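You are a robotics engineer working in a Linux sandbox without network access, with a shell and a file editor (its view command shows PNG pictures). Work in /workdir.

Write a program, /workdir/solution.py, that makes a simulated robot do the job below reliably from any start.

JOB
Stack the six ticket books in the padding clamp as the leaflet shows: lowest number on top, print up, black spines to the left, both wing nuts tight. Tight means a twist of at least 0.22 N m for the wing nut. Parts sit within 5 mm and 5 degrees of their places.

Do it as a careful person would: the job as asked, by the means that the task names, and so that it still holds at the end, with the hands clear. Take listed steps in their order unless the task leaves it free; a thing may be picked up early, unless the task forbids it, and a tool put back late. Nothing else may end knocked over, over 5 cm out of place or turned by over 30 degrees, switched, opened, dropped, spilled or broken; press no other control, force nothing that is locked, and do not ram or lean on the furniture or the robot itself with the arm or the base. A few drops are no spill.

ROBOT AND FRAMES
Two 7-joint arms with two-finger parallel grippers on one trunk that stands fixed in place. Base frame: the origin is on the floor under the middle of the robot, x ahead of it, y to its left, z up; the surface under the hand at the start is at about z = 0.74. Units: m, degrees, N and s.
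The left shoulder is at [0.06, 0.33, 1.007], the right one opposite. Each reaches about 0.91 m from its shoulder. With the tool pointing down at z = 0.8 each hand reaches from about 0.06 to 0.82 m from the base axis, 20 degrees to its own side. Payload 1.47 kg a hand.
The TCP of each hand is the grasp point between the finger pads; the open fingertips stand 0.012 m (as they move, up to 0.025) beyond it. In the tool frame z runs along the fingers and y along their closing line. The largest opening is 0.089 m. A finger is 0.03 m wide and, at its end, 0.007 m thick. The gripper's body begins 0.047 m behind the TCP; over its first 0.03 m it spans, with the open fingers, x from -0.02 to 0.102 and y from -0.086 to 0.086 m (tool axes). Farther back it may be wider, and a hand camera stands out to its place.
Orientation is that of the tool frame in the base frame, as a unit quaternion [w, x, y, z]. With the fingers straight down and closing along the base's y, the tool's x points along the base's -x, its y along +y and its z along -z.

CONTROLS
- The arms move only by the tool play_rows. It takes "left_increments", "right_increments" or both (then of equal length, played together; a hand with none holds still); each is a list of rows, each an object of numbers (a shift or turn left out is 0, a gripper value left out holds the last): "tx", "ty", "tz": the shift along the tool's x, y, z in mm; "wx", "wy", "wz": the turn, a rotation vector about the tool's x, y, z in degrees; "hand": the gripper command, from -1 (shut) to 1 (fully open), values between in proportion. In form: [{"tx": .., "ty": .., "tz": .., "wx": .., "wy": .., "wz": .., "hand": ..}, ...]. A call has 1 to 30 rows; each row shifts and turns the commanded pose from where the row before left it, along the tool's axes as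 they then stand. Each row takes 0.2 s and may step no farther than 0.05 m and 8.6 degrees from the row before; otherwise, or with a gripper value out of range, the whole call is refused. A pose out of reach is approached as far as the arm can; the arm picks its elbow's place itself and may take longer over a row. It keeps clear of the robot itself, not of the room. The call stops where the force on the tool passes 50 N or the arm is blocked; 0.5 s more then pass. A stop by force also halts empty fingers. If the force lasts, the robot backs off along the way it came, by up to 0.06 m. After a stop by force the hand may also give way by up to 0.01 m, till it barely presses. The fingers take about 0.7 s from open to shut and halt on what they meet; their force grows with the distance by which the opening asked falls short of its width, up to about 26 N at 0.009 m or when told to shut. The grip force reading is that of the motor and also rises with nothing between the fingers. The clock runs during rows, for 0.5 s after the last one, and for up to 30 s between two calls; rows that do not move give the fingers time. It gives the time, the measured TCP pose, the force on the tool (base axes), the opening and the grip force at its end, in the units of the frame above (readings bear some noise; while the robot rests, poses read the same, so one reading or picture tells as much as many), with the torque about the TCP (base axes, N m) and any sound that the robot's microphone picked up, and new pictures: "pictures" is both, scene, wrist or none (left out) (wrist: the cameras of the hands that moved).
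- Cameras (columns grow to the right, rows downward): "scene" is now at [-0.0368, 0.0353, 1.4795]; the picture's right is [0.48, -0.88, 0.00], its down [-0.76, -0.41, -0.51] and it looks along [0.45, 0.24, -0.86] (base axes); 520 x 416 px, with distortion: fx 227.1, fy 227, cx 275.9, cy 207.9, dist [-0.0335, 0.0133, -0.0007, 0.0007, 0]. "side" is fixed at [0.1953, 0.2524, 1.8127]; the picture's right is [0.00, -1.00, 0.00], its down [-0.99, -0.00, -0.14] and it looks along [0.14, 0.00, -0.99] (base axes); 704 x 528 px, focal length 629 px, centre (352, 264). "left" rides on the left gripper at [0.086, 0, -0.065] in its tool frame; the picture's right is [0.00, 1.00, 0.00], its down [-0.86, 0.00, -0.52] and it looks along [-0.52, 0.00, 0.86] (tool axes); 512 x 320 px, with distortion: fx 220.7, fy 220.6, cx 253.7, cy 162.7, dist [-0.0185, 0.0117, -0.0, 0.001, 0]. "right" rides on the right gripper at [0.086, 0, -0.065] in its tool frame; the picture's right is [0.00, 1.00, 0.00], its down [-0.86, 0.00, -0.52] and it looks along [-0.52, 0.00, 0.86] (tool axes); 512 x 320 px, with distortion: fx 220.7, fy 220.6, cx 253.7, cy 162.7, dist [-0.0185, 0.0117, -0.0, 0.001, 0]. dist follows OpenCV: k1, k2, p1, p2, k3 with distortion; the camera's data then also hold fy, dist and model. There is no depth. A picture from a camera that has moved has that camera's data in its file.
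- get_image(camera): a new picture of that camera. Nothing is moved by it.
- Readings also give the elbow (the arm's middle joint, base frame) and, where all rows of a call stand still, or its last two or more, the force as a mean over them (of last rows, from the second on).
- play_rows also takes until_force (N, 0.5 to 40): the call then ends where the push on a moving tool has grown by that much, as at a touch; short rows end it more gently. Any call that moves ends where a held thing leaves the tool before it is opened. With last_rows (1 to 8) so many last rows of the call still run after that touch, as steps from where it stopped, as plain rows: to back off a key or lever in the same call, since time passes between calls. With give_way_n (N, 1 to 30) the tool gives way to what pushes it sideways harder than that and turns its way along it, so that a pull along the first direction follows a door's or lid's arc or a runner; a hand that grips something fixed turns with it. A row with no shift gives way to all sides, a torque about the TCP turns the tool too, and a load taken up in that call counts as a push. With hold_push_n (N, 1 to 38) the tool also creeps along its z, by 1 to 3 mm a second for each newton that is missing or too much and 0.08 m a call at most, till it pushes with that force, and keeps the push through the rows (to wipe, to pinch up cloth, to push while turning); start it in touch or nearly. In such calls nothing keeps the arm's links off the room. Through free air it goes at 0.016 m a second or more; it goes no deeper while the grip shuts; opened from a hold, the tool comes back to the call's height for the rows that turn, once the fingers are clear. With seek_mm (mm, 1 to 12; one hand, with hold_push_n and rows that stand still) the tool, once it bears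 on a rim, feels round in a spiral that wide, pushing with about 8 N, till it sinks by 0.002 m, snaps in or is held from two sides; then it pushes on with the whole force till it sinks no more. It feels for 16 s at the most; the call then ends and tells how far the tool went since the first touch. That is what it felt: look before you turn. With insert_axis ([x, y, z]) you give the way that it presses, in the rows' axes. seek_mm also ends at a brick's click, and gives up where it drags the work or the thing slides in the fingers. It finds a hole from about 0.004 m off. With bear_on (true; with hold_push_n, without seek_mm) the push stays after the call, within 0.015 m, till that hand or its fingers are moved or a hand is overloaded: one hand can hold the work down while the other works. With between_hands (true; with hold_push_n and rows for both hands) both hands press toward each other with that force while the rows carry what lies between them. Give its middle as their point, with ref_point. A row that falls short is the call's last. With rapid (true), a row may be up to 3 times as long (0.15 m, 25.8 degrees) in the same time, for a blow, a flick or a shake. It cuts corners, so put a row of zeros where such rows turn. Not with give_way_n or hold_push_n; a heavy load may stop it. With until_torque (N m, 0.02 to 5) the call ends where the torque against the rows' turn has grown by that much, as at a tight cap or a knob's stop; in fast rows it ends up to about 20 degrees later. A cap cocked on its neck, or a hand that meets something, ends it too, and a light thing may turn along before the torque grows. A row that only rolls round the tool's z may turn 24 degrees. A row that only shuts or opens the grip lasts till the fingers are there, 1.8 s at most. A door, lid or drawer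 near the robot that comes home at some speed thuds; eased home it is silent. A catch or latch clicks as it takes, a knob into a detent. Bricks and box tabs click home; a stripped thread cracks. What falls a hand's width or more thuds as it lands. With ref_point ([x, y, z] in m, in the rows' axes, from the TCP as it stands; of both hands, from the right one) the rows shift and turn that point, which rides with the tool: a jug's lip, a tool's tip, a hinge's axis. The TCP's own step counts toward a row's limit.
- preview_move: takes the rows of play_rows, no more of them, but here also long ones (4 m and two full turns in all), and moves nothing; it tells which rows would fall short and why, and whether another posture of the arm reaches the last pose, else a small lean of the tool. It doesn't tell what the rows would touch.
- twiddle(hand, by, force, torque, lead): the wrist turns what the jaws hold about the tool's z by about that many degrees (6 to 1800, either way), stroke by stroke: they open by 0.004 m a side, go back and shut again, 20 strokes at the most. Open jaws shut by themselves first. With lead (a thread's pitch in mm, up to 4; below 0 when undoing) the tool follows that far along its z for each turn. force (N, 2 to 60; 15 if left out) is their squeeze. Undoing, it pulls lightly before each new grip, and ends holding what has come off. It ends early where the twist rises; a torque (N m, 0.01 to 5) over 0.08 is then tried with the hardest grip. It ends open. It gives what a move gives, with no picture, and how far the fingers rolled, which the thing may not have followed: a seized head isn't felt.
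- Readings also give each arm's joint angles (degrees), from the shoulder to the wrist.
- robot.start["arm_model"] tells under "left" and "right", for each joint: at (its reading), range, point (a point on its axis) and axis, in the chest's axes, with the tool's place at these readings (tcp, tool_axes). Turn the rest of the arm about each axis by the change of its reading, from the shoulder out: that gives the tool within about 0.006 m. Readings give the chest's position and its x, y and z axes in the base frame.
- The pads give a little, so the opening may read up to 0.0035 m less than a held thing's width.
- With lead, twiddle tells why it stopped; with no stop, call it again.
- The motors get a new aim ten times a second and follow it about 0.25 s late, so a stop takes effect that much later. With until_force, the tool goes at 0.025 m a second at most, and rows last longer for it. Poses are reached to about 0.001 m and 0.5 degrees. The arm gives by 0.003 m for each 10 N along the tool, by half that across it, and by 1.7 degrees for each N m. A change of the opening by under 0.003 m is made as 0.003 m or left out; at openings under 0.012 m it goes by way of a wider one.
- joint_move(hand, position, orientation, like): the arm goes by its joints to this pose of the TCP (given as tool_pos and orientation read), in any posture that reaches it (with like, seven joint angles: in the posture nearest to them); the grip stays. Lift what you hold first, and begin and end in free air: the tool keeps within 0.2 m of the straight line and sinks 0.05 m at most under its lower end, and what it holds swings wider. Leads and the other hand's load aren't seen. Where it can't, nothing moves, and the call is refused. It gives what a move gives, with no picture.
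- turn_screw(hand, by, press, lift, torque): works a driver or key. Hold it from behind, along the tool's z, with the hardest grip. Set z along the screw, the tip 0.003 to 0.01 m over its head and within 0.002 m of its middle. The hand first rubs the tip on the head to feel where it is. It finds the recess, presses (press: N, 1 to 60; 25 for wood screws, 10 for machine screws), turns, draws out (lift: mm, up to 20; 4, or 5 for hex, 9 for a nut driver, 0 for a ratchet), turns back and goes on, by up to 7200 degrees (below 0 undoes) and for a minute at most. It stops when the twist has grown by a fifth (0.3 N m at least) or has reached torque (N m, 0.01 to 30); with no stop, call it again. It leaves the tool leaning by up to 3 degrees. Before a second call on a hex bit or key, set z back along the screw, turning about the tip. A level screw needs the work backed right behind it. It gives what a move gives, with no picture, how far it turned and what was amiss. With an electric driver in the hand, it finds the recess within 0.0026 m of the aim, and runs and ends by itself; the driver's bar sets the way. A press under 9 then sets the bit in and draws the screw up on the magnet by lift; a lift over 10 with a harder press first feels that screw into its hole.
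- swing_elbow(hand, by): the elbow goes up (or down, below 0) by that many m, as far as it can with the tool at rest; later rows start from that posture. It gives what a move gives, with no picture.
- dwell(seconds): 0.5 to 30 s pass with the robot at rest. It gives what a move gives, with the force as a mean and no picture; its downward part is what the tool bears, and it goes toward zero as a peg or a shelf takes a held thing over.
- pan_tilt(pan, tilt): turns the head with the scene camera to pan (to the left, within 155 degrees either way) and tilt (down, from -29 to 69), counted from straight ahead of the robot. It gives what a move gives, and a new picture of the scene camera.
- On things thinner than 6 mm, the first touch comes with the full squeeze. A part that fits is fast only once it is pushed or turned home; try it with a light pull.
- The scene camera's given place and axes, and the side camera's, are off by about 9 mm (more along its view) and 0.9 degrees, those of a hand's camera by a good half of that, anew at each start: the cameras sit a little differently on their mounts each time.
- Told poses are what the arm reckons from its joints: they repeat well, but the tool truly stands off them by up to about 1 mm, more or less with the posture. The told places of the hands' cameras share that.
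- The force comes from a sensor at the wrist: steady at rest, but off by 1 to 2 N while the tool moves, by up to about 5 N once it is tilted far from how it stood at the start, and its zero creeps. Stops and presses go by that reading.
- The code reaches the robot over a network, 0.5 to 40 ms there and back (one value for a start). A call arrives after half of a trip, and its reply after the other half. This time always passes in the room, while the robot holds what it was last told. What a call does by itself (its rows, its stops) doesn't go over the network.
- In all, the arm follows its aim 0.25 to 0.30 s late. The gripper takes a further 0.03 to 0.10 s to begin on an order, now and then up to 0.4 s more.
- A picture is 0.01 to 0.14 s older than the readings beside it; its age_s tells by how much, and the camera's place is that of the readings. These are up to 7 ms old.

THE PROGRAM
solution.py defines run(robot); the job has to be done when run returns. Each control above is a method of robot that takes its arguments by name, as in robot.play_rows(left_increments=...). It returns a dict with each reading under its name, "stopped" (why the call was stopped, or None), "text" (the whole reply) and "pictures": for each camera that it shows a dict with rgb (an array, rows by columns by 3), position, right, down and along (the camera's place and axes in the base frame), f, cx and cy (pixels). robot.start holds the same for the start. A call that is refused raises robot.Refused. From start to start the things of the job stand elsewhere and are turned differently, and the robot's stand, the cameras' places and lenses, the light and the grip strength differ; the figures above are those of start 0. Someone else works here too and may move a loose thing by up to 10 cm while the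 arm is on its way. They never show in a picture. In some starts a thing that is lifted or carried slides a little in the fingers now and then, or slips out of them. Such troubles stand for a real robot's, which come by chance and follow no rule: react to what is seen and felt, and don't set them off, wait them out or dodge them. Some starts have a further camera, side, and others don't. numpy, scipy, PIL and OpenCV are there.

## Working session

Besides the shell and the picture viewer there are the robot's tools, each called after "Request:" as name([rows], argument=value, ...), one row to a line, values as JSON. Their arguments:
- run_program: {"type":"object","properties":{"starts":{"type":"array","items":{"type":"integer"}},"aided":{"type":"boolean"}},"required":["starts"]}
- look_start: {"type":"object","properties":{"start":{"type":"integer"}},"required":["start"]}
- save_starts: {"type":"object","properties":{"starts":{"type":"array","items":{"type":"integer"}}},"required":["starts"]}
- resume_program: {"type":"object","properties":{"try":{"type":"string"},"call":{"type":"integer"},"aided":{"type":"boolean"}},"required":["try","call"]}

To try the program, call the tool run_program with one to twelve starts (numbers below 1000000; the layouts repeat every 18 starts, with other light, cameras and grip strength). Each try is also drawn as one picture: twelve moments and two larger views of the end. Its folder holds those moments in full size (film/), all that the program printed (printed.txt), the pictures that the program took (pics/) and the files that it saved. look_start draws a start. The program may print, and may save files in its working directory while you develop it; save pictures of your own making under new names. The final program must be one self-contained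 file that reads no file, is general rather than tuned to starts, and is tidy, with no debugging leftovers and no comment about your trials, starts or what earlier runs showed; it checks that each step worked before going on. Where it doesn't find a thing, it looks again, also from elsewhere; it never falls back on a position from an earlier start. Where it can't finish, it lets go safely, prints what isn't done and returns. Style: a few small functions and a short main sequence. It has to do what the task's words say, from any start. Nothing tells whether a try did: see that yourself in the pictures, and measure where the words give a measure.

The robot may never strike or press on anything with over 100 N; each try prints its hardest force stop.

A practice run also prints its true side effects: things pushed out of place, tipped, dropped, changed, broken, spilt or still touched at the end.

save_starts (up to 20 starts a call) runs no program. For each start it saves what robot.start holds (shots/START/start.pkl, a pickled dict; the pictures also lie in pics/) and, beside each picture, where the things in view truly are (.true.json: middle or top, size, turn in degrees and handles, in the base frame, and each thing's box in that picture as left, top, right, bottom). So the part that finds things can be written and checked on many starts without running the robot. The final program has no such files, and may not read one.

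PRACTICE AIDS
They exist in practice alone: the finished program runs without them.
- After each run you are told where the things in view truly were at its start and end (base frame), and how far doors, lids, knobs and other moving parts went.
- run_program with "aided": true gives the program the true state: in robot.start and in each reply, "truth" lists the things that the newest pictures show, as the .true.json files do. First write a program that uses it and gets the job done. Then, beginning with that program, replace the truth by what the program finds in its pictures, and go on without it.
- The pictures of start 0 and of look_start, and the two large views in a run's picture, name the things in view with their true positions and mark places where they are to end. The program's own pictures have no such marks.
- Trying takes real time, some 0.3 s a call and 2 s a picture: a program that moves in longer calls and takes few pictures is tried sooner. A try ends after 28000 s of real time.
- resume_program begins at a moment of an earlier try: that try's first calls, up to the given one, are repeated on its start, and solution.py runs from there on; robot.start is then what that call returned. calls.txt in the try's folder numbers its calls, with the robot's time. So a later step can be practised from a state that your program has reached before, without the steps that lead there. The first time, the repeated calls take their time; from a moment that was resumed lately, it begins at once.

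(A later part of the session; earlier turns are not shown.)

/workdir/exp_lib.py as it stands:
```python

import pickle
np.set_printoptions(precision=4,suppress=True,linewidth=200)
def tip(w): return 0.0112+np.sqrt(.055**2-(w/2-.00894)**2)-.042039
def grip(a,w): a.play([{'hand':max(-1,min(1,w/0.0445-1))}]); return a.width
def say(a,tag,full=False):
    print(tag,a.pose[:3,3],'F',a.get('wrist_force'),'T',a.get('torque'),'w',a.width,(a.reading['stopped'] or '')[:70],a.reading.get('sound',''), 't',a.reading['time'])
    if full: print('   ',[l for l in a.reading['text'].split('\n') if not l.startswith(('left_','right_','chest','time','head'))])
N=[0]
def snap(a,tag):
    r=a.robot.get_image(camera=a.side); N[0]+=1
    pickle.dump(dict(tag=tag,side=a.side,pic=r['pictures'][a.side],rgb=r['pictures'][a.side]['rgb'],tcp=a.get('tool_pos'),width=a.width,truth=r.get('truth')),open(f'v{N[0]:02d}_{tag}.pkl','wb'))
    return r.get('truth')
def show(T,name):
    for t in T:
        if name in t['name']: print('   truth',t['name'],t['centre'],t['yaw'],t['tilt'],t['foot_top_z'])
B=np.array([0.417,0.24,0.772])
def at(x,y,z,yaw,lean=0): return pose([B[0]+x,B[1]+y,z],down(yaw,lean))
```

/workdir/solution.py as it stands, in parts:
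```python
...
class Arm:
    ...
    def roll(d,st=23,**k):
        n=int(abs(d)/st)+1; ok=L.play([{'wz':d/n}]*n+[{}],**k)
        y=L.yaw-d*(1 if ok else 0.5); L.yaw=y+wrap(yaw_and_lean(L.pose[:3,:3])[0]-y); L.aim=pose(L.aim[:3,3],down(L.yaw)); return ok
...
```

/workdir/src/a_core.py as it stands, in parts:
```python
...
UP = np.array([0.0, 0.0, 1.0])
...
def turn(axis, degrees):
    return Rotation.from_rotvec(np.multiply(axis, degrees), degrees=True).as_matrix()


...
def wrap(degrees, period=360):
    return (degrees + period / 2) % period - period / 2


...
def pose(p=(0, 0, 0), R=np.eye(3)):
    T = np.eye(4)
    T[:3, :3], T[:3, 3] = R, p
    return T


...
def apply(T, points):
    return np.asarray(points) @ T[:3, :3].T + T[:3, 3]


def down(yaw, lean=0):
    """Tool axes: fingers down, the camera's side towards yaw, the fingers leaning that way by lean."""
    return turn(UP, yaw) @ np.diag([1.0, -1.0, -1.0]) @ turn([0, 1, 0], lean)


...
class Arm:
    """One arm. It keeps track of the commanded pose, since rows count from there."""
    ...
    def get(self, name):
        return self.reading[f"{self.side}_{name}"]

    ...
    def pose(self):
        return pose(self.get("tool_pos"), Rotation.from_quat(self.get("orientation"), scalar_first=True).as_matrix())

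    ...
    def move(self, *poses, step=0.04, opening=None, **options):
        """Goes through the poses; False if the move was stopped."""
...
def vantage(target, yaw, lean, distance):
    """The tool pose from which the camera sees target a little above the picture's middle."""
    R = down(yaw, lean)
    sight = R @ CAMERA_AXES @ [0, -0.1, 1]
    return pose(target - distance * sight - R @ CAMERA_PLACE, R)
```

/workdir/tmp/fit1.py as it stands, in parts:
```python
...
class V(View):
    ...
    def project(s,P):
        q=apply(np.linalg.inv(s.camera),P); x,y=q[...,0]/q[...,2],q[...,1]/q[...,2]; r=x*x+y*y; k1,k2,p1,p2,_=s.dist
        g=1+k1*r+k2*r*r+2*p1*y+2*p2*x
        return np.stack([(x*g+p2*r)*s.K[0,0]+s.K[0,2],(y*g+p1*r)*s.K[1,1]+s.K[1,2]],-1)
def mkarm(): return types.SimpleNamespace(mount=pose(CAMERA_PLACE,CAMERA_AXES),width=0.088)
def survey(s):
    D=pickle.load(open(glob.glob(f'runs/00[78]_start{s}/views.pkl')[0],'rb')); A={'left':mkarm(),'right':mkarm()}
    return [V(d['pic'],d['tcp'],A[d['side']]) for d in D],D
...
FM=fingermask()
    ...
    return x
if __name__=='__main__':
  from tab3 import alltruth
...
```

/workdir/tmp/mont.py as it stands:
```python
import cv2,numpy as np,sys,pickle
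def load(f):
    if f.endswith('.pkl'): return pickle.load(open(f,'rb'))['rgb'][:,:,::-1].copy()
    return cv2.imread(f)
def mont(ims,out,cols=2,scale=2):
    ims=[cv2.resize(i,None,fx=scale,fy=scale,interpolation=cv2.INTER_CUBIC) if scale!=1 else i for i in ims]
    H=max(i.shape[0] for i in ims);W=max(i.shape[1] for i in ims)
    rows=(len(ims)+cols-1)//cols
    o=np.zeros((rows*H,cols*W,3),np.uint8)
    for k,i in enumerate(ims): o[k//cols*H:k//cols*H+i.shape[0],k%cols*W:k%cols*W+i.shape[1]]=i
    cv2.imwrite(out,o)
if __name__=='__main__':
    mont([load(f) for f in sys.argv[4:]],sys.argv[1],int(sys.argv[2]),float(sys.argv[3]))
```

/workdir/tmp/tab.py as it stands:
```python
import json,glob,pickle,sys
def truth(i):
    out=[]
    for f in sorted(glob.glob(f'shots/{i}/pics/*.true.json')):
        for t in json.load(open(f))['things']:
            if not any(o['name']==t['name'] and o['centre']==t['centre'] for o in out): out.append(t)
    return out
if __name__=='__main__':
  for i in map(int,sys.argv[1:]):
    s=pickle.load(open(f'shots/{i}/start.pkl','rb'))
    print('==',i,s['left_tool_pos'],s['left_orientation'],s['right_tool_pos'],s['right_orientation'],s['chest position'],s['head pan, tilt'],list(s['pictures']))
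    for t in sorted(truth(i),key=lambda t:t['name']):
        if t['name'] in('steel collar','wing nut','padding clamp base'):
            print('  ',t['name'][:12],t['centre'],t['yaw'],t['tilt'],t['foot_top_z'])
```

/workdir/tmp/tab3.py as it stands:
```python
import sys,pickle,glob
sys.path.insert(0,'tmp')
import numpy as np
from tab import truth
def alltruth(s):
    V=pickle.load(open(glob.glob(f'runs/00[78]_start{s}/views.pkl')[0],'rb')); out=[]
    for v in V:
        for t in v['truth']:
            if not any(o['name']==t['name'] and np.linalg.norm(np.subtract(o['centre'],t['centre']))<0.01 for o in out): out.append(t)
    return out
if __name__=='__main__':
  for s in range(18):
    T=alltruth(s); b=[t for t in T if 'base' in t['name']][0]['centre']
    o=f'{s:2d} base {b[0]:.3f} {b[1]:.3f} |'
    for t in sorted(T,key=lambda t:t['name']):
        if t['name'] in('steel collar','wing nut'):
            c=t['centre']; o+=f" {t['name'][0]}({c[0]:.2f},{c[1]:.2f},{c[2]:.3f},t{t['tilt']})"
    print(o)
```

View /workdir/tmp/a.png

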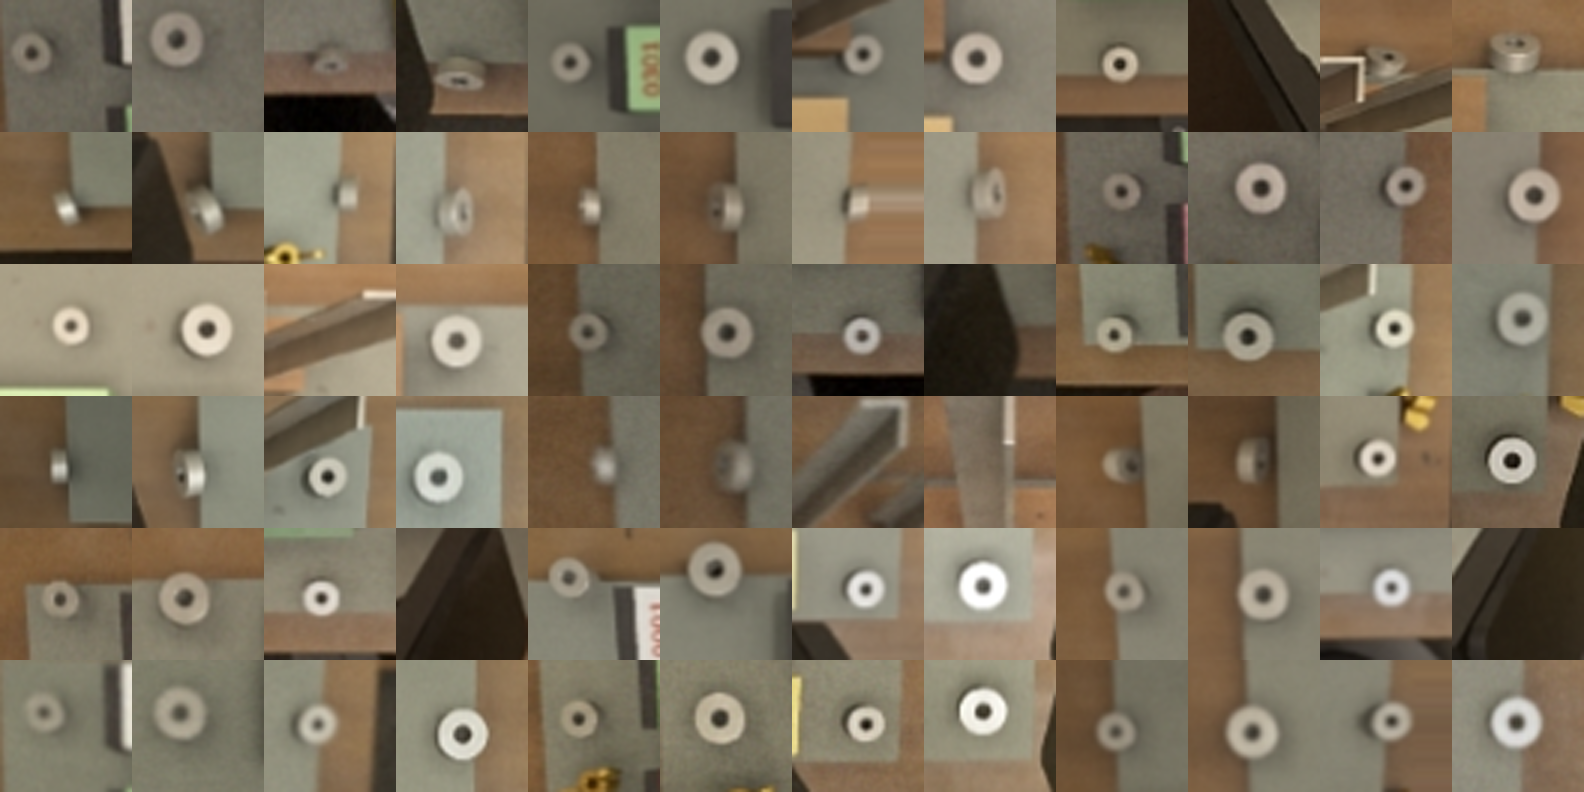

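```bash
cd /workdir && cat > tmp/gaps.py <<'E'
import sys; sys.path.insert(0,'tmp')
from tab3 import alltruth
import numpy as np,cv2
def poly(t):
    a=np.radians(t['yaw']); R=np.array([[np.cos(a),-np.sin(a)],[np.sin(a),np.cos(a)]]); s=np.array(t['size'][:2])/2
    return (np.array([[1,1],[-1,1],[-1,-1],[1,-1]])*s)@R.T+t['centre'][:2],R
for s in range(18):
    T=alltruth(s); b=[t for t in T if 'base' in t['name']][0]['centre']; o=''
    T2=T+[dict(name='holder',centre=[b[0]+.164,b[1]-.236,0],yaw=-90,size=[.14,.044,0])]
    for t in T:
        if 'book' in t['name'] or 'board' in t['name']:
            _,R=poly(t); best=(9,'')
            for u in T2:
                if u is t or 'guide' in u['name']: continue
                P,_=poly(u); Q=np.concatenate([np.linspace(a,c,60) for a,c in zip(P,np.roll(P,-1,0))]); q=(Q-t['centre'][:2])@R
                m=abs(q[:,0])<0.026
                if m.any(): best=min(best,(abs(q[m,1]).min()-.026,u['name'][:4]))
            moved=t['yaw']!=-90 or t['tilt']
            if best[0]<0.0265 and not (best[1]=='top ' and best[0]>0.0205) or moved: o+=f" {t['name'][:4]}({t['centre'][0]:.2f},{t['centre'][1]:.2f},y{t['yaw']:.0f},t{t['tilt']})"+(f"gap{best[0]*1e3:.0f}{best[1]}" if best[0]<.03 else '')
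    print(s,o)
E
python tmp/gaps.py
cat > body.py <<'E'
def run(robot):
    L,R=Arm(robot,'left'),Arm(robot,'right'); out=[]
    def snap(a,tag,t=None):
        r=robot.get_image(camera=a.side)
        out.append(dict(tag=tag,side=a.side,pic=r['pictures'][a.side],tcp=a.get('tool_pos'),width=a.width,truth=r['truth'],thing=t))
        return r['truth']
    R.move(pose([0.28,-0.42,1.05],down(0)),step=0.049)
    L.move(vantage(np.array([0.44,0.2,0.75]),0,28,0.5),step=0.049); T=snap(L,'over')
    b=[t for t in T if t['name']=='top bar'][0]['centre']; b=np.array([b[0]-0.164,b[1],0.752])
    for a,s in((L,1),(R,-1)):
        for t in T:
            c=np.array(t['centre'])
            if (c[1]-b[1])*s<0: continue
            if t['name'] in('steel collar','wing nut'):
                free=90*s if abs(c[1]-b[1])>0.2 else 0
                a.move(pose([*c[:2],0.98],down(0)),step=0.049)
                for yaw,lean in ((0,25),(0,-5),(80*s,0),(-80*s,0)):
                    a.move(vantage(c,yaw,lean,0.19 if lean>0 else 0.2),step=0.049); snap(a,'small',t)
                a.move(pose([*c[:2],0.98],down(0)),step=0.049)
        a.move(pose([0.28,s*0.52,1.05],down(0)),step=0.049)
    pickle.dump(out,open('views.pkl','wb'))
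E
python - <<'E'
import sys; sys.path.insert(0,'/workdir/src')
from a_core import *
for lean,d in ((25,.19),(-5,.2),(0,.2),(0,.15),(0,.13),(25,.13)): print(lean,d,vantage(np.zeros(3),0,lean,d)[:3,3])
E
```

```text
0  oran(0.28,0.57,y-89,t0) yell(0.29,-0.02,y98,t0)gap25blue
1  oran(0.34,0.38,y-90,t0)gap26pink blue(0.42,-0.09,y-86,t0)gap24pres pink(0.42,0.38,y-90,t0)gap26oran yell(0.34,-0.10,y-90,t0)gap26blue pres(0.50,-0.10,y-90,t0)gap23blue
2  oran(0.27,0.47,y82,t0) blue(0.37,-0.10,y-90,t0)gap26yell yell(0.29,-0.10,y-90,t0)gap26blue whit(0.54,0.44,y95,t0)
3  oran(0.34,0.43,y-90,t0)gap26pink blue(0.42,-0.05,y-90,t0)gap26yell pink(0.42,0.43,y-90,t0)gap26oran yell(0.34,-0.05,y-90,t0)gap26blue
4  oran(0.39,0.33,y-90,t0)gap26pink blue(0.47,-0.15,y-90,t0)gap26yell pink(0.47,0.33,y-90,t0)gap26oran yell(0.39,-0.15,y-90,t0)gap26blue whit(0.67,0.42,y2,t9)
5  oran(0.34,0.48,y-90,t0)gap26pink blue(0.42,0.00,y-90,t0)gap26yell pink(0.42,0.48,y-90,t0)gap26oran yell(0.34,0.00,y-90,t0)gap26blue
6  oran(0.29,0.41,y-94,t0)gap27pink blue(0.37,-0.05,y-90,t0)gap26yell pink(0.37,0.43,y-90,t0)gap26oran yell(0.29,-0.05,y-90,t0)gap26blue whit(0.57,0.51,y177,t9)
7  oran(0.28,0.54,y-83,t0) blue(0.37,0.00,y-90,t0)gap26yell yell(0.29,0.00,y-90,t0)gap26blue
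8  oran(0.29,0.48,y-90,t0)gap26pink blue(0.37,0.00,y-90,t0)gap26yell pink(0.37,0.48,y-90,t0)gap26oran yell(0.29,0.00,y-90,t0)gap26blue
9  oran(0.34,0.43,y-90,t0)gap26pink blue(0.42,-0.05,y-90,t0)gap26yell pink(0.42,0.43,y-90,t0)gap26oran yell(0.34,-0.05,y-90,t0)gap26blue
10  oran(0.39,0.43,y-90,t0)gap26pink blue(0.47,-0.05,y-90,t0)gap26yell pink(0.47,0.43,y-90,t0)gap26oran yell(0.39,-0.05,y-90,t0)gap26blue pres(0.58,-0.16,y155,t0)gap22hold
11  oran(0.36,0.46,y102,t0) blue(0.47,0.00,y-90,t0)gap26yell yell(0.39,0.00,y-90,t0)gap26blue whit(0.64,0.51,y103,t0)gap30gree
12  oran(0.29,0.53,y-90,t0)gap26pink blue(0.37,0.05,y-90,t0)gap26yell pink(0.37,0.53,y-90,t0)gap26oran yell(0.29,0.05,y-90,t0)gap26blue pres(0.53,-0.06,y153,t0)gap13hold
13  oran(0.34,0.53,y-90,t0)gap26pink blue(0.47,0.07,y-9,t0) pink(0.42,0.53,y-90,t0)gap26oran pres(0.58,-0.09,y165,t0)
14  oran(0.36,0.32,y-91,t0)gap30padd blue(0.47,-0.05,y-90,t0)gap25pres yell(0.39,-0.05,y-90,t0)gap26blue pres(0.55,-0.04,y95,t0)gap24blue pres(0.58,0.23,y-91,t0)gap14top 
15  oran(0.34,0.43,y-90,t0)gap26pink blue(0.42,-0.05,y-90,t0)gap26yell pink(0.42,0.43,y-90,t0)gap26oran yell(0.34,-0.05,y-90,t0)gap26blue
16  oran(0.29,0.48,y-90,t0)gap26pink blue(0.37,0.00,y-90,t0)gap26yell pink(0.37,0.48,y-90,t0)gap26oran yell(0.29,0.00,y-90,t0)gap26blue whit(0.54,0.53,y-85,t0)
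17  oran(0.30,0.26,y-95,t21)gap26pink blue(0.42,-0.13,y82,t0)gap23pres pink(0.39,0.31,y-101,t0) yell(0.34,-0.15,y-90,t0)gap21blue pres(0.50,-0.15,y-90,t0)gap25blue
25 0.19 [-4.90079012e-02  1.79301018e-17  9.56868449e-02]
-5 0.2 [1.04928720e-02 1.88737914e-17 1.16035844e-01]
0 0.2 [3.39753252e-04 1.88737914e-17 1.16508807e-01]
0 0.15 [-2.12451851e-02  1.41553436e-17  7.11316052e-02]
0 0.13 [-2.98791604e-02  1.22679644e-17  5.29807245e-02]
25 0.13 [-4.94703374e-02  1.22679644e-17  3.53893644e-02]
```

```bash
cd /workdir && cat >> exp_lib.py <<'E'
def cloud(low,high,gap=0.008):
    return np.stack(np.meshgrid(*[np.linspace(a,b,int((b-a)/gap)+2) for a,b in zip(low,high)]),-1).reshape(-1,3)
def hand(w):
    t=tip(w); h=w/2
    side=np.r_[cloud([-.015,h,t-.006],[.015,h+.008,t]),cloud([-.015,h,t-.04],[.015,h+.015,t-.007]),cloud([-.015,.02,-.09],[.015,h+.04,t-.04])]
    return np.r_[side,side*[1,-1,1],cloud([-.025,-.04,-.08],[.025,.04,-.047]),cloud([.075,-.013,-.095],[.11,.013,-.058]),cloud([-.058,-.045,-.3],[.045,.045,-.078],.02)]
def clear(T,w,boxes):
    P=apply(T,hand(w)); return min((np.abs(apply(np.linalg.inv(X),P))-np.array(s)/2).max(1).min() for X,s in boxes)
E
cat > body.py <<'E'
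def run(robot):
    L,R=Arm(robot,'left'),Arm(robot,'right'); out=[]
    def snap(a,tag,t=None):
        r=robot.get_image(camera=a.side)
        out.append(dict(tag=tag,side=a.side,pic=r['pictures'][a.side],tcp=a.get('tool_pos'),width=a.width,truth=r['truth'],thing=t))
        return r['truth']
    R.move(pose([0.28,-0.42,1.05],down(0)),step=0.049)
    L.move(vantage(np.array([0.44,0.2,0.75]),0,28,0.52),step=0.049); T=snap(L,'over')
    b=[t for t in T if t['name']=='top bar'][0]['centre']; b=np.array([b[0]-0.164,b[1],0.752])
    boxes=[(pose(b+[0,0,.1]),[.09,.28,.2]),(pose(b+[.16,-.236,.07]),[.06,.13,.15]),(pose(b+[.21,-.03,0],turn([0,1,0],36))@pose([.1,0,.15]),[.2,.5,.4])]
    for a,s in((L,1),(R,-1)):
        a.move(vantage(b+[.04,s*.26,0],0,28,0.33),step=0.049); snap(a,'scan')
        for t in T:
            c=np.array(t['centre'])
            if (c[1]-b[1])*s<0 or t['name'] not in('steel collar','wing nut'): continue
            bearing=a.bearing(pose(c,down(0)))
            ok=[y for y in bearing+np.arange(-150,151,15) if clear(vantage(c,y,0,0.15),0.088,boxes)>0.003]
            if not ok: continue
            ys=[ok[0]] if len(ok)<3 else max(itertools.combinations(ok,3),key=lambda Y:min(abs(wrap(p-q)) for p,q in itertools.combinations(Y,2)))
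            for y in ys:
                V=vantage(c,y,0,0.15)
                free=len(ok)==21 and y!=ys[0]
                a.move(*([] if free else [pose([*a.aim[:2,3],max(0.97,a.aim[2,3])],a.aim[:3,:3]),pose([*V[:2,3],0.97],V[:3,:3])]),V,step=0.049); snap(a,'small',t)
        a.move(pose([*a.aim[:2,3],0.99],a.aim[:3,:3]),pose([0.28,s*0.52,1.05],down(0)),step=0.049)
    if 0: print(robot.preview_move(left_increments=[{'tx':900}]))
    pickle.dump(out,open('views.pkl','wb'))
    r=robot.preview_move(left_increments=[{'tx':300},{'tx':300}]); print({k:v for k,v in r.items() if k!='pictures'} if robot.start['truth'] and abs(b[1]-.09)<.01 and b[0]>.45 else '')
E
cat src/a_core.py exp_lib.py body.py > solution.py
```

```text
(no output)
```

Request:
run_program(starts=[21,22,25,28,29,35], aided=true)

```text
start 21: the program ran to its end; ended at 86 s after 36 calls; force stops 0; side effects: none; picture: runs/020_start21/film.png
truly, at the start (base frame, m): corner guide middle [0.573, -0.002, 0.819], turned -90.0 degrees; corner guide middle [0.573, -0.072, 0.819], turned -90.0 degrees; orange ticket book middle [0.344, 0.43, 0.76], turned -90.0 degrees; blue ticket book middle [0.422, -0.05, 0.76], turned -90.0 degrees; green ticket book middle [0.501, 0.43, 0.76], turned -90.0 degrees; pink ticket book middle [0.422, 0.43, 0.76], turned -90.0 degrees; yellow ticket book middle [0.344, -0.05, 0.76], turned -90.0 degrees; white ticket book middle [0.58, 0.43, 0.76], turned -90.0 degrees; pressing board middle [0.501, -0.05, 0.758], turned -90.0 degrees; pressing board middle [0.52, 0.19, 0.758], turned -90.0 degrees; top bar middle [0.581, 0.19, 0.758], turned -90.0 degrees; steel collar middle [0.306, 0.585, 0.752], turned -139.0 degrees; steel collar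 middle [0.507, -0.206, 0.751], turned 38.0 degrees; wing nut middle [0.462, 0.6, 0.749], turned 178.0 degrees; wing nut middle [0.464, -0.156, 0.763], turned -85.0 degrees; padding clamp base middle [0.417, 0.19, 0.839], turned -90.0 degrees
truly, at the end (base frame, m): corner guide middle [0.573, -0.002, 0.819], turned -90.0 degrees; corner guide middle [0.573, -0.072, 0.819], turned -90.0 degrees; orange ticket book middle [0.344, 0.43, 0.76], turned -90.0 degrees; blue ticket book middle [0.422, -0.05, 0.76], turned -90.0 degrees; green ticket book middle [0.501, 0.43, 0.76], turned -90.0 degrees; pink ticket book middle [0.422, 0.43, 0.76], turned -90.0 degrees; yellow ticket book middle [0.344, -0.05, 0.76], turned -90.0 degrees; white ticket book middle [0.58, 0.43, 0.76], turned -90.0 degrees; pressing board middle [0.501, -0.05, 0.758], turned -90.0 degrees; pressing board middle [0.52, 0.19, 0.758], turned -90.0 degrees; top bar middle [0.581, 0.19, 0.758], turned -90.0 degrees; steel collar middle [0.306, 0.585, 0.752], turned -139.0 degrees; steel collar middle [0.507, -0.206, 0.751], turned 38.0 degrees; wing nut middle [0.462, 0.6, 0.749], turned 178.0 degrees; wing nut middle [0.464, -0.156, 0.763], turned -85.0 degrees

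start 22: the program ran to its end; ended at 86 s after 36 calls; force stops 0; side effects: none; picture: runs/020_start22/film.png
truly, at the start (base frame, m): corner guide middle [0.623, -0.102, 0.819], turned -90.0 degrees; corner guide middle [0.623, -0.172, 0.819], turned -90.0 degrees; orange ticket book middle [0.394, 0.33, 0.76], turned -90.0 degrees; blue ticket book middle [0.472, -0.15, 0.76], turned -90.0 degrees; green ticket book middle [0.551, 0.33, 0.76], turned -90.0 degrees; pink ticket book middle [0.472, 0.33, 0.76], turned -90.0 degrees; yellow ticket book middle [0.394, -0.15, 0.76], turned -90.0 degrees; white ticket book middle [0.671, 0.419, 0.759], turned 2.0 degrees; pressing board middle [0.551, -0.15, 0.758], turned -90.0 degrees; pressing board middle [0.57, 0.09, 0.758], turned -90.0 degrees; top bar middle [0.631, 0.09, 0.758], turned -90.0 degrees; steel collar middle [0.536, 0.486, 0.751], turned 69.0 degrees; steel collar middle [0.588, -0.306, 0.751], turned -107.0 degrees; wing nut middle [0.466, 0.498, 0.749], turned 160.0 degrees; wing nut middle [0.452, -0.268, 0.763], turned 0.0 degrees; padding clamp base middle [0.467, 0.09, 0.839], turned -90.0 degrees
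truly, at the end (base frame, m): corner guide middle [0.623, -0.102, 0.819], turned -90.0 degrees; corner guide middle [0.623, -0.172, 0.819], turned -90.0 degrees; orange ticket book middle [0.394, 0.33, 0.76], turned -90.0 degrees; blue ticket book middle [0.472, -0.15, 0.76], turned -90.0 degrees; green ticket book middle [0.551, 0.33, 0.76], turned -90.0 degrees; pink ticket book middle [0.472, 0.33, 0.76], turned -90.0 degrees; yellow ticket book middle [0.394, -0.15, 0.76], turned -90.0 degrees; white ticket book middle [0.671, 0.419, 0.759], turned 2.0 degrees; pressing board middle [0.551, -0.15, 0.758], turned -90.0 degrees; pressing board middle [0.57, 0.09, 0.758], turned -90.0 degrees; top bar middle [0.631, 0.09, 0.758], turned -90.0 degrees; steel collar middle [0.536, 0.486, 0.751], turned 69.0 degrees; steel collar middle [0.588, -0.306, 0.751], turned -107.0 degrees; wing nut middle [0.466, 0.498, 0.749], turned 160.0 degrees; wing nut middle [0.452, -0.268, 0.763], turned 0.0 degrees; letter tray middle [0.08, 0.842, 0.892], turned 0.0 degrees
 pose from here)', 'left hand would fall short': 'row 2 (row 2: the arm is stretched; short by 0.191 m and 0.0 degrees; no clear posture reaches the last pose from here)', 'truth': [{'name': 'corner guide', 'centre': [0.623, -0.102, 0.819], 'size': [0.025, 0.025, 0.125], 'yaw': -90.0, 'tilt': 0, 'foot_top_z': [0.757, 0.882]}, {'name': 'corner guide', 'centre': [0.623, -0.172, 0.819], 'size': [0.025, 0.025, 0.125], 'yaw': -90.0, 'tilt': 0, 'foot_top_z': [0.757, 0.882]}, {'name': 'orange ticket book', 'centre': [0.394, 0.33, 0.76], 'size': [0.14, 0.052, 0.016], 'yaw': -90.0, 'tilt': 0, 'foot_top_z': [0.752, 0.768]}, {'name': 'blue ticket book', 'centre': [0.472, -0.15, 0.76], 'size': [0.14, 0.052, 0.016], 'yaw': -90.0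, 'tilt': 0, 'foot_top_z': [0.752, 0.768]}, {'name': 'green ticket book', 'centre': [0.551, 0.33, 0.76], 'size': [0.14, 0.052, 0.016], 'yaw': -90.0, 'tilt': 0, 'foot_top_z': [0.752, 0.768]}, {'name': 'pink ticket book', 'centre': [0.472, 0.33, 0.76], 'size': [0.14, 0.052, 0.016], 'yaw': -90.0, 'tilt': 0, 'foot_top_z': [0.752, 0.768]}, {'name': 'yellow ticket book', 'centre': [0.394, -0.15, 0.76], 'size': [0.14, 0.052, 0.016], 'yaw': -90.0, 'tilt': 0, 'foot_top_z': [0.752, 0.768]}, {'name': 'white ticket book', 'centre': [0.671, 0.419, 0.759], 'size': [0.14, 0.052, 0.016], 'yaw': 2.0, 'tilt': 9, 'foot_top_z': [0.74, 0.779]}, {'name': 'pressing board', 'centre': [0.551, -0.15, 0.758], 'size': [0.14, 0.052, 0.012], 'yaw': -90.0, 'tilt': 0, 'foot_top_z': [0.752, 0.764]}, {'name': 'pressing board', 'centre': [0.57, 0.09, 0.758], 'size': [0.14, 0.052, 0.012], 'yaw': -90.0, 'tilt': 0, 'foot_top_z': [0.752, 0.764]}, {'name': 'top bar', 'centre': [0.631, 0.09, 0.758], 'size': [0.248, 0.028, 0.012], 'yaw': -90.0, 'tilt': 0, 'foot_top_z': [0.752, 0.764]}, {'name': 'steel collar', 'centre': [0.536, 0.486, 0.751], 'size': [0.024, 0.024, 0.008], 'yaw': 69.0, 'tilt': 47, 'foot_top_z': [0.738, 0.765]}, {'name': 'steel collar', 'centre': [0.588, -0.306, 0.751], 'size': [0.024, 0.024, 0.008], 'yaw': -107.0, 'tilt': 47, 'foot_top_z': [0.738, 0.765]}, {'name': 'wing nut', 'centre': [0.466, 0.498, 0.749], 'size': [0.04, 0.018, 0.021], 'yaw': 160.0, 'tilt': 90, 'foot_top_z': [0.733, 0.765]}, {'name': 'wing nut', 'centre': [0.452, -0.268, 0.763], 'size': [0.04, 0.018, 0.021], 'yaw': 0.0, 'tilt': 0, 'foot_top_z': [0.752, 0.773]}, {'name': 'letter tray', 'centre': [0.08, 0.842, 0.892], 'size': [0.255, 0.345, 0.065], 'yaw': 0.0, 'tilt': 0, 'foot_top_z': [0.86, 0.925]}]}

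start 25: the program ran to its end; ended at 71 s after 31 calls; force stops 0; side effects: none; picture: runs/020_start25/film.png
truly, at the start (base frame, m): corner guide middle [0.523, 0.047, 0.819], turned -90.0 degrees; corner guide middle [0.523, -0.023, 0.819], turned -90.0 degrees; orange ticket book middle [0.282, 0.541, 0.76], turned -83.0 degrees; blue ticket book middle [0.372, 0.0, 0.76], turned -90.0 degrees; green ticket book middle [0.451, 0.48, 0.76], turned -90.0 degrees; pink ticket book middle [0.372, 0.48, 0.76], turned -90.0 degrees; yellow ticket book middle [0.294, 0.0, 0.76], turned -90.0 degrees; white ticket book middle [0.53, 0.48, 0.76], turned -90.0 degrees; pressing board middle [0.451, 0.0, 0.758], turned -90.0 degrees; pressing board middle [0.47, 0.24, 0.758], turned -90.0 degrees; top bar middle [0.531, 0.24, 0.758], turned -90.0 degrees; steel collar middle [0.472, 0.617, 0.756], turned 22.0 degrees; steel collar middle [0.258, 0.114, 0.756], turned -13.0 degrees; wing nut middle [0.364, 0.64, 0.756], turned 116.0 degrees; wing nut middle [0.352, -0.118, 0.763], turned 0.0 degrees; padding clamp base middle [0.367, 0.24, 0.839], turned -90.0 degrees
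truly, at the end (base frame, m): corner guide middle [0.523, 0.047, 0.819], turned -90.0 degrees; corner guide middle [0.523, -0.023, 0.819], turned -90.0 degrees; orange ticket book middle [0.282, 0.541, 0.76], turned -83.0 degrees; blue ticket book middle [0.372, 0.0, 0.76], turned -90.0 degrees; green ticket book middle [0.451, 0.48, 0.76], turned -90.0 degrees; pink ticket book middle [0.372, 0.48, 0.76], turned -90.0 degrees; yellow ticket book middle [0.294, 0.0, 0.76], turned -90.0 degrees; white ticket book middle [0.53, 0.48, 0.76], turned -90.0 degrees; pressing board middle [0.451, 0.0, 0.758], turned -90.0 degrees; pressing board middle [0.47, 0.24, 0.758], turned -90.0 degrees; top bar middle [0.531, 0.24, 0.758], turned -90.0 degrees; steel collar middle [0.472, 0.617, 0.756], turned 22.0 degrees; steel collar middle [0.258, 0.114, 0.756], turned -13.0 degrees; wing nut middle [0.364, 0.64, 0.756], turned 116.0 degrees; wing nut middle [0.352, -0.118, 0.763], turned 0.0 degrees; padding clamp base middle [0.367, 0.24, 0.839], turned -90.0 degrees

start 28: the program ran to its end; ended at 69 s after 29 calls; force stops 0; side effects: none; picture: runs/020_start28/film.png
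truly, at the start (base frame, m): corner guide middle [0.623, -0.002, 0.819], turned -90.0 degrees; corner guide middle [0.623, -0.072, 0.819], turned -90.0 degrees; orange ticket book middle [0.394, 0.43, 0.76], turned -90.0 degrees; blue ticket book middle [0.472, -0.05, 0.76], turned -90.0 degrees; green ticket book middle [0.551, 0.43, 0.76], turned -90.0 degrees; pink ticket book middle [0.472, 0.43, 0.76], turned -90.0 degrees; yellow ticket book middle [0.394, -0.05, 0.76], turned -90.0 degrees; white ticket book middle [0.63, 0.43, 0.76], turned -90.0 degrees; pressing board middle [0.585, -0.158, 0.758], turned 155.0 degrees; pressing board middle [0.57, 0.19, 0.758], turned -90.0 degrees; top bar middle [0.631, 0.19, 0.758], turned -90.0 degrees; steel collar middle [0.598, 0.588, 0.751], turned -115.0 degrees; steel collar middle [0.675, -0.068, 0.751], turned 21.0 degrees; wing nut middle [0.473, 0.597, 0.749], turned 163.0 degrees; wing nut middle [0.465, -0.213, 0.753], turned 119.0 degrees; padding clamp base middle [0.467, 0.19, 0.839], turned -90.0 degrees
truly, at the end (base frame, m): corner guide middle [0.623, -0.002, 0.819], turned -90.0 degrees; corner guide middle [0.623, -0.072, 0.819], turned -90.0 degrees; orange ticket book middle [0.394, 0.43, 0.76], turned -90.0 degrees; blue ticket book middle [0.472, -0.05, 0.76], turned -90.0 degrees; green ticket book middle [0.551, 0.43, 0.76], turned -90.0 degrees; pink ticket book middle [0.472, 0.43, 0.76], turned -90.0 degrees; yellow ticket book middle [0.394, -0.05, 0.76], turned -90.0 degrees; white ticket book middle [0.63, 0.43, 0.76], turned -90.0 degrees; pressing board middle [0.585, -0.158, 0.758], turned 155.0 degrees; pressing board middle [0.57, 0.19, 0.758], turned -90.0 degrees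; top bar middle [0.631, 0.19, 0.758], turned -90.0 degrees; steel collar middle [0.598, 0.588, 0.751], turned -115.0 degrees; steel collar middle [0.675, -0.068, 0.751], turned 21.0 degrees; wing nut middle [0.473, 0.597, 0.749], turned 163.0 degrees; wing nut middle [0.465, -0.213, 0.753], turned 119.0 degrees

start 29: the program ran to its end; ended at 85 s after 36 calls; force stops 0; side effects: none; picture: runs/020_start29/film.png
truly, at the start (base frame, m): corner guide middle [0.622, 0.048, 0.819], turned -90.0 degrees; corner guide middle [0.623, -0.022, 0.819], turned -90.0 degrees; orange ticket book middle [0.363, 0.457, 0.76], turned 102.0 degrees; blue ticket book middle [0.472, 0.0, 0.76], turned -90.0 degrees; green ticket book middle [0.551, 0.48, 0.76], turned -90.0 degrees; pink ticket book middle [0.472, 0.48, 0.76], turned -90.0 degrees; yellow ticket book middle [0.394, 0.0, 0.76], turned -90.0 degrees; white ticket book middle [0.637, 0.505, 0.76], turned 103.0 degrees; pressing board middle [0.551, 0.0, 0.758], turned -90.0 degrees; pressing board middle [0.57, 0.24, 0.758], turned -90.0 degrees; top bar middle [0.631, 0.24, 0.758], turned -90.0 degrees; steel collar middle [0.44, 0.642, 0.752], turned -3.0 degrees; steel collar middle [0.377, -0.13, 0.756], turned 166.0 degrees; wing nut middle [0.406, 0.571, 0.763], turned 23.0 degrees; wing nut middle [0.416, -0.168, 0.749], turned 164.0 degrees; padding clamp base middle [0.467, 0.24, 0.839], turned -90.0 degrees
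truly, at the end (base frame, m): corner guide middle [0.622, 0.048, 0.819], turned -90.0 degrees; corner guide middle [0.623, -0.022, 0.819], turned -90.0 degrees; orange ticket book middle [0.363, 0.457, 0.76], turned 102.0 degrees; blue ticket book middle [0.472, 0.0, 0.76], turned -90.0 degrees; green ticket book middle [0.551, 0.48, 0.76], turned -90.0 degrees; pink ticket book middle [0.472, 0.48, 0.76], turned -90.0 degrees; yellow ticket book middle [0.394, 0.0, 0.76], turned -90.0 degrees; white ticket book middle [0.637, 0.505, 0.76], turned 103.0 degrees; pressing board middle [0.551, 0.0, 0.758], turned -90.0 degrees; pressing board middle [0.57, 0.24, 0.758], turned -90.0 degrees; top bar middle [0.631, 0.24, 0.758], turned -90.0 degrees; steel collar middle [0.44, 0.642, 0.752], turned -3.0 degrees; steel collar middle [0.377, -0.13, 0.756], turned 166.0 degrees; wing nut middle [0.406, 0.571, 0.763], turned 23.0 degrees; wing nut middle [0.416, -0.168, 0.749], turned 164.0 degrees; padding clamp base middle [0.467, 0.24, 0.839], turned -90.0 degrees

start 35: the program ran to its end; ended at 83 s after 36 calls; force stops 0; side effects: none; picture: runs/020_start35/film.png
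truly, at the start (base frame, m): corner guide middle [0.573, -0.102, 0.819], turned -90.0 degrees; corner guide middle [0.573, -0.172, 0.819], turned -90.0 degrees; orange ticket book middle [0.303, 0.262, 0.759], turned -95.0 degrees; blue ticket book middle [0.423, -0.132, 0.76], turned 82.0 degrees; green ticket book middle [0.501, 0.33, 0.76], turned -90.0 degrees; pink ticket book middle [0.393, 0.312, 0.76], turned -101.0 degrees; yellow ticket book middle [0.344, -0.15, 0.76], turned -90.0 degrees; white ticket book middle [0.58, 0.33, 0.76], turned -90.0 degrees; pressing board middle [0.501, -0.15, 0.758], turned -90.0 degrees; pressing board middle [0.52, 0.09, 0.758], turned -90.0 degrees; top bar middle [0.581, 0.09, 0.758], turned -90.0 degrees; steel collar middle [0.497, 0.475, 0.756], turned -173.0 degrees; steel collar middle [0.451, -0.294, 0.756], turned -87.0 degrees; wing nut middle [0.368, 0.502, 0.749], turned -11.0 degrees; wing nut middle [0.385, -0.321, 0.748], turned 6.0 degrees; padding clamp base middle [0.417, 0.09, 0.839], turned -90.0 degrees
truly, at the end (base frame, m): corner guide middle [0.573, -0.102, 0.819], turned -90.0 degrees; corner guide middle [0.573, -0.172, 0.819], turned -90.0 degrees; orange ticket book middle [0.303, 0.262, 0.759], turned -95.0 degrees; blue ticket book middle [0.423, -0.132, 0.76], turned 82.0 degrees; green ticket book middle [0.501, 0.33, 0.76], turned -90.0 degrees; pink ticket book middle [0.393, 0.312, 0.76], turned -101.0 degrees; yellow ticket book middle [0.344, -0.15, 0.76], turned -90.0 degrees; white ticket book middle [0.58, 0.33, 0.76], turned -90.0 degrees; pressing board middle [0.501, -0.15, 0.758], turned -90.0 degrees; pressing board middle [0.52, 0.09, 0.758], turned -90.0 degrees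; top bar middle [0.581, 0.09, 0.758], turned -90.0 degrees; steel collar middle [0.497, 0.475, 0.756], turned -173.0 degrees; steel collar middle [0.451, -0.294, 0.756], turned -87.0 degrees; wing nut middle [0.368, 0.502, 0.749], turned -11.0 degrees; wing nut middle [0.385, -0.321, 0.748], turned 6.0 degrees
```

```bash
cd /workdir
cat > tmp/cr2.py <<'E'
import sys; sys.path.insert(0,'tmp')
from fit1 import *
from mont import mont
def close(s):
    D=pickle.load(open(glob.glob(f'runs/020_start{s}/views.pkl')[0],'rb')); A={'left':mkarm(),'right':mkarm()}
    return [V(d['pic'],d['tcp'],A[d['side']]) for d in D],D
if __name__=='__main__':
  ims=[]
  for name in('wing nut','steel collar'):
   for s in (21,22,25,28,29,35):
    Vs,D=close(s)
    for v,d in zip(Vs,D):
        t=d['thing']
        if t and t['name']==name and t['tilt']>0:
            p=v.project(np.array(t['centre'])); im=cv2.getRectSubPix(v.rgb[:,:,::-1].copy(),(88,88),tuple(p.tolist())); cv2.putText(im,f"{s} t{t['tilt']}",(1,8),0,0.28,(255,255,255)); ims.append(im)
  mont(ims,'tmp/a.png',9,2)
E
python tmp/cr2.py
```

```text
(no output)
```

View /workdir/tmp/a.png

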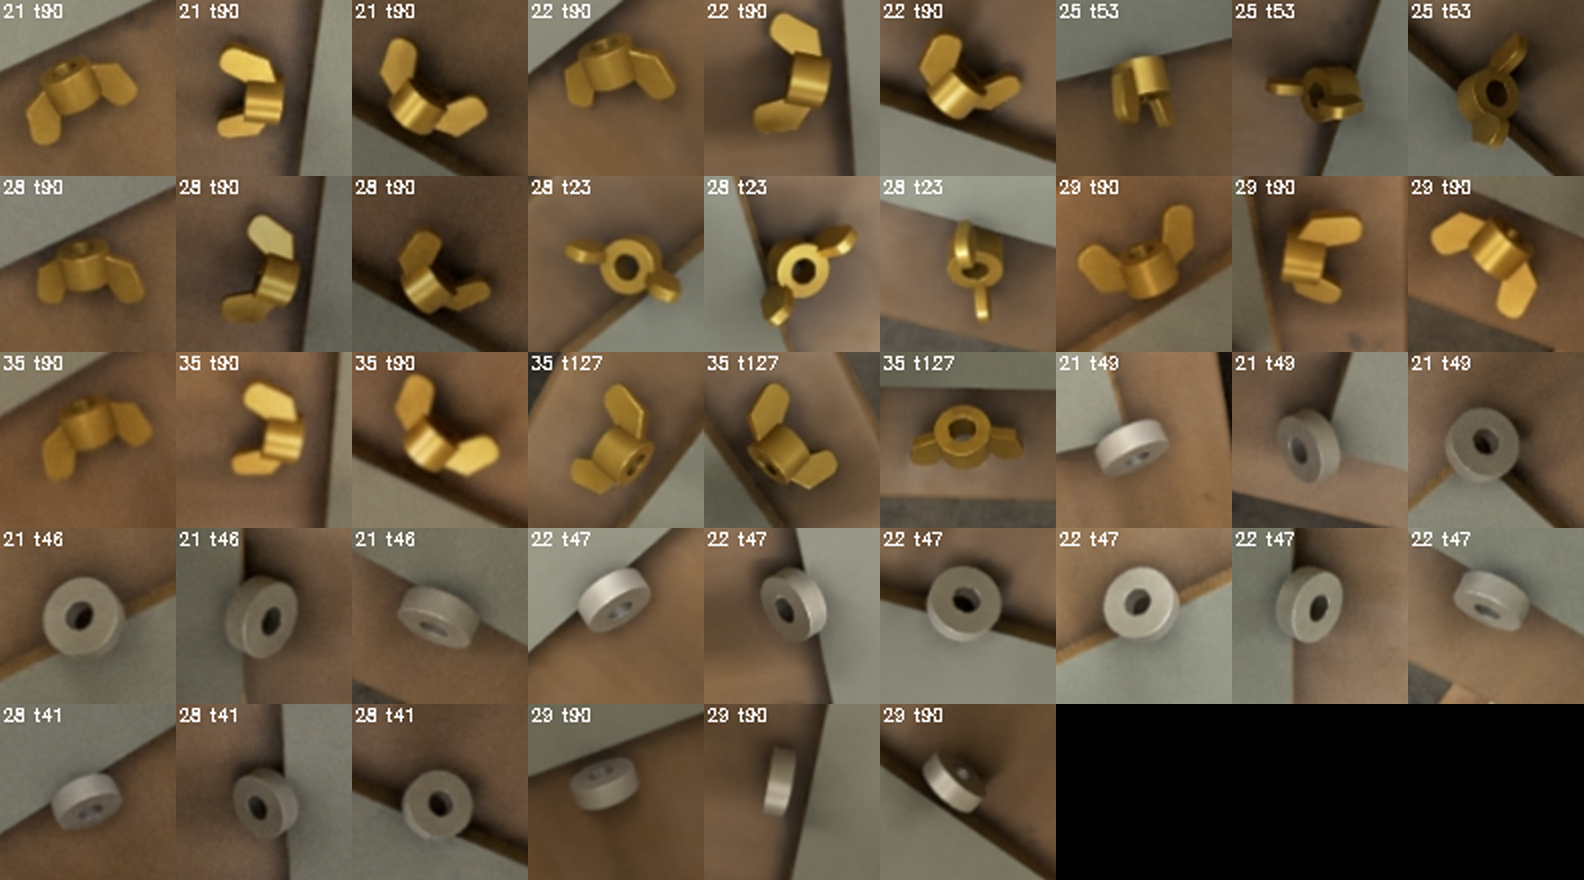

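```bash
cd /workdir && cat > tmp/col.py <<'E'
import sys; sys.path.insert(0,'tmp')
from fit1 import *
from tab3 import alltruth
from collections import defaultdict
np.set_printoptions(precision=2,suppress=True,linewidth=200)
S=defaultdict(list)
def feat(c): l=np.log(np.asarray(c,float)+10); return np.stack([l[...,0]-l[...,1],l[...,1]-l[...,2],l[...,1]],-1)
def med(v,P):
    px=v.project(P); u=np.round(px).astype(int); ok=(u[:,0]>=0)&(u[:,0]<512)&(u[:,1]>=0)&(u[:,1]<320)
    if ok.mean()<1 or (FM[u[:,1],u[:,0]]==0).mean()>0.1: return None
    return np.median(feat(v.image[u[:,1],u[:,0]]),0)
def grid(a,b,z): return np.array([[x,y,z] for x in np.linspace(-a,a,7) for y in np.linspace(-b,b,7)])
for s in range(18):
    Vs,D=survey(s); T=alltruth(s); b=np.array([t for t in T if 'base' in t['name']][0]['centre'])*[1,1,0]
    for k in (0,3,7):
        v=Vs[k]; m=med(v,b+grid(.012,.012,.752)+[.1,(-.12 if k==7 else .12),0])
        if m is None: continue
        S['mat',k].append(m); S['table',k].append(med(v,b+grid(.008,.02,.74)+[.225,(-.33 if k==7 else .33),0]))
        S['holder',k].append(med(v,b+grid(.003,.04,.768)+[.147,-.236,0]))
        S['m2',k].append(med(v,b+grid(.01,.01,.752)+[.1,(-.34 if k==7 else .34),0]))
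        for n in('table','holder','m2'):
            if S[n,k][-1] is None: S[n,k].pop()
            else: S[n,k][-1]-=m
        for t in T:
            if t['name'] in('steel collar','corner guide','wing nut') or t['tilt']: continue
            z=.774 if 'base' in t['name'] else t['foot_top_z'][1]
            P=grid(t['size'][0]*.4,t['size'][1]*.4,z)@turn(UP,t['yaw']).T+np.array(t['centre'])*[1,1,0]; c=med(v,P)
            if c is not None: S[t['name'][:7],k].append(c-m)
for n in sorted({n for n,k in S}):
    a=np.array(sum([S[n,k] for k in (0,3,7)],[])); print(f'{n:8s}',len(a),'med',np.median(a,0),'sd',a.std(0),'min',a.min(0),'max',a.max(0))
E
python tmp/col.py
```

```text
blue ti  36 med [-0.12 -0.19  0.25] sd [0.02 0.02 0.11] min [-0.17 -0.22  0.02] max [-0.08 -0.16  0.48]
green t  36 med [-0.14  0.16  0.32] sd [0.02 0.03 0.06] min [-0.17  0.09  0.21] max [-0.1   0.21  0.45]
holder   36 med [ 0.21  0.17 -0.25] sd [0.02 0.03 0.09] min [ 0.12  0.07 -0.5 ] max [ 0.23  0.19 -0.05]
m2       54 med [ 0.    0.   -0.05] sd [0.01 0.03 0.09] min [-0.01 -0.02 -0.29] max [0.08 0.2  0.29]
mat      54 med [0.03 0.13 4.97] sd [0.02 0.02 0.12] min [-0.04  0.08  4.63] max [0.09 0.19 5.17]
orange   23 med [0.28 0.37 0.09] sd [0.05 0.06 0.09] min [ 0.17  0.26 -0.06] max [0.37 0.47 0.26]
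padding  18 med [-0.17  0.1   0.08] sd [0.02 0.02 0.05] min [-0.2   0.07 -0.03] max [-0.14  0.13  0.19]
pink ti  36 med [ 0.23 -0.12  0.17] sd [0.05 0.01 0.09] min [ 0.13 -0.13 -0.06] max [ 0.32 -0.1   0.31]
pressin  89 med [0.12 0.22 0.29] sd [0.03 0.03 0.06] min [0.06 0.16 0.2 ] max [0.17 0.28 0.5 ]
table    54 med [ 0.22  0.21 -0.26] sd [0.06 0.07 0.17] min [-0.02 -0.08 -0.4 ] max [0.24 0.25 0.41]
top bar  18 med [ 0.7   0.04 -0.36] sd [0.04 0.02 0.07] min [ 0.58  0.01 -0.43] max [ 0.79  0.06 -0.2 ]
white t  32 med [ 0.02 -0.07  0.4 ] sd [0.01 0.01 0.07] min [-0.03 -0.09  0.29] max [ 0.04 -0.04  0.62]
yellow   24 med [0.06 0.44 0.31] sd [0.02 0.11 0.08] min [0.02 0.17 0.14] max [0.1  0.57 0.51]
```

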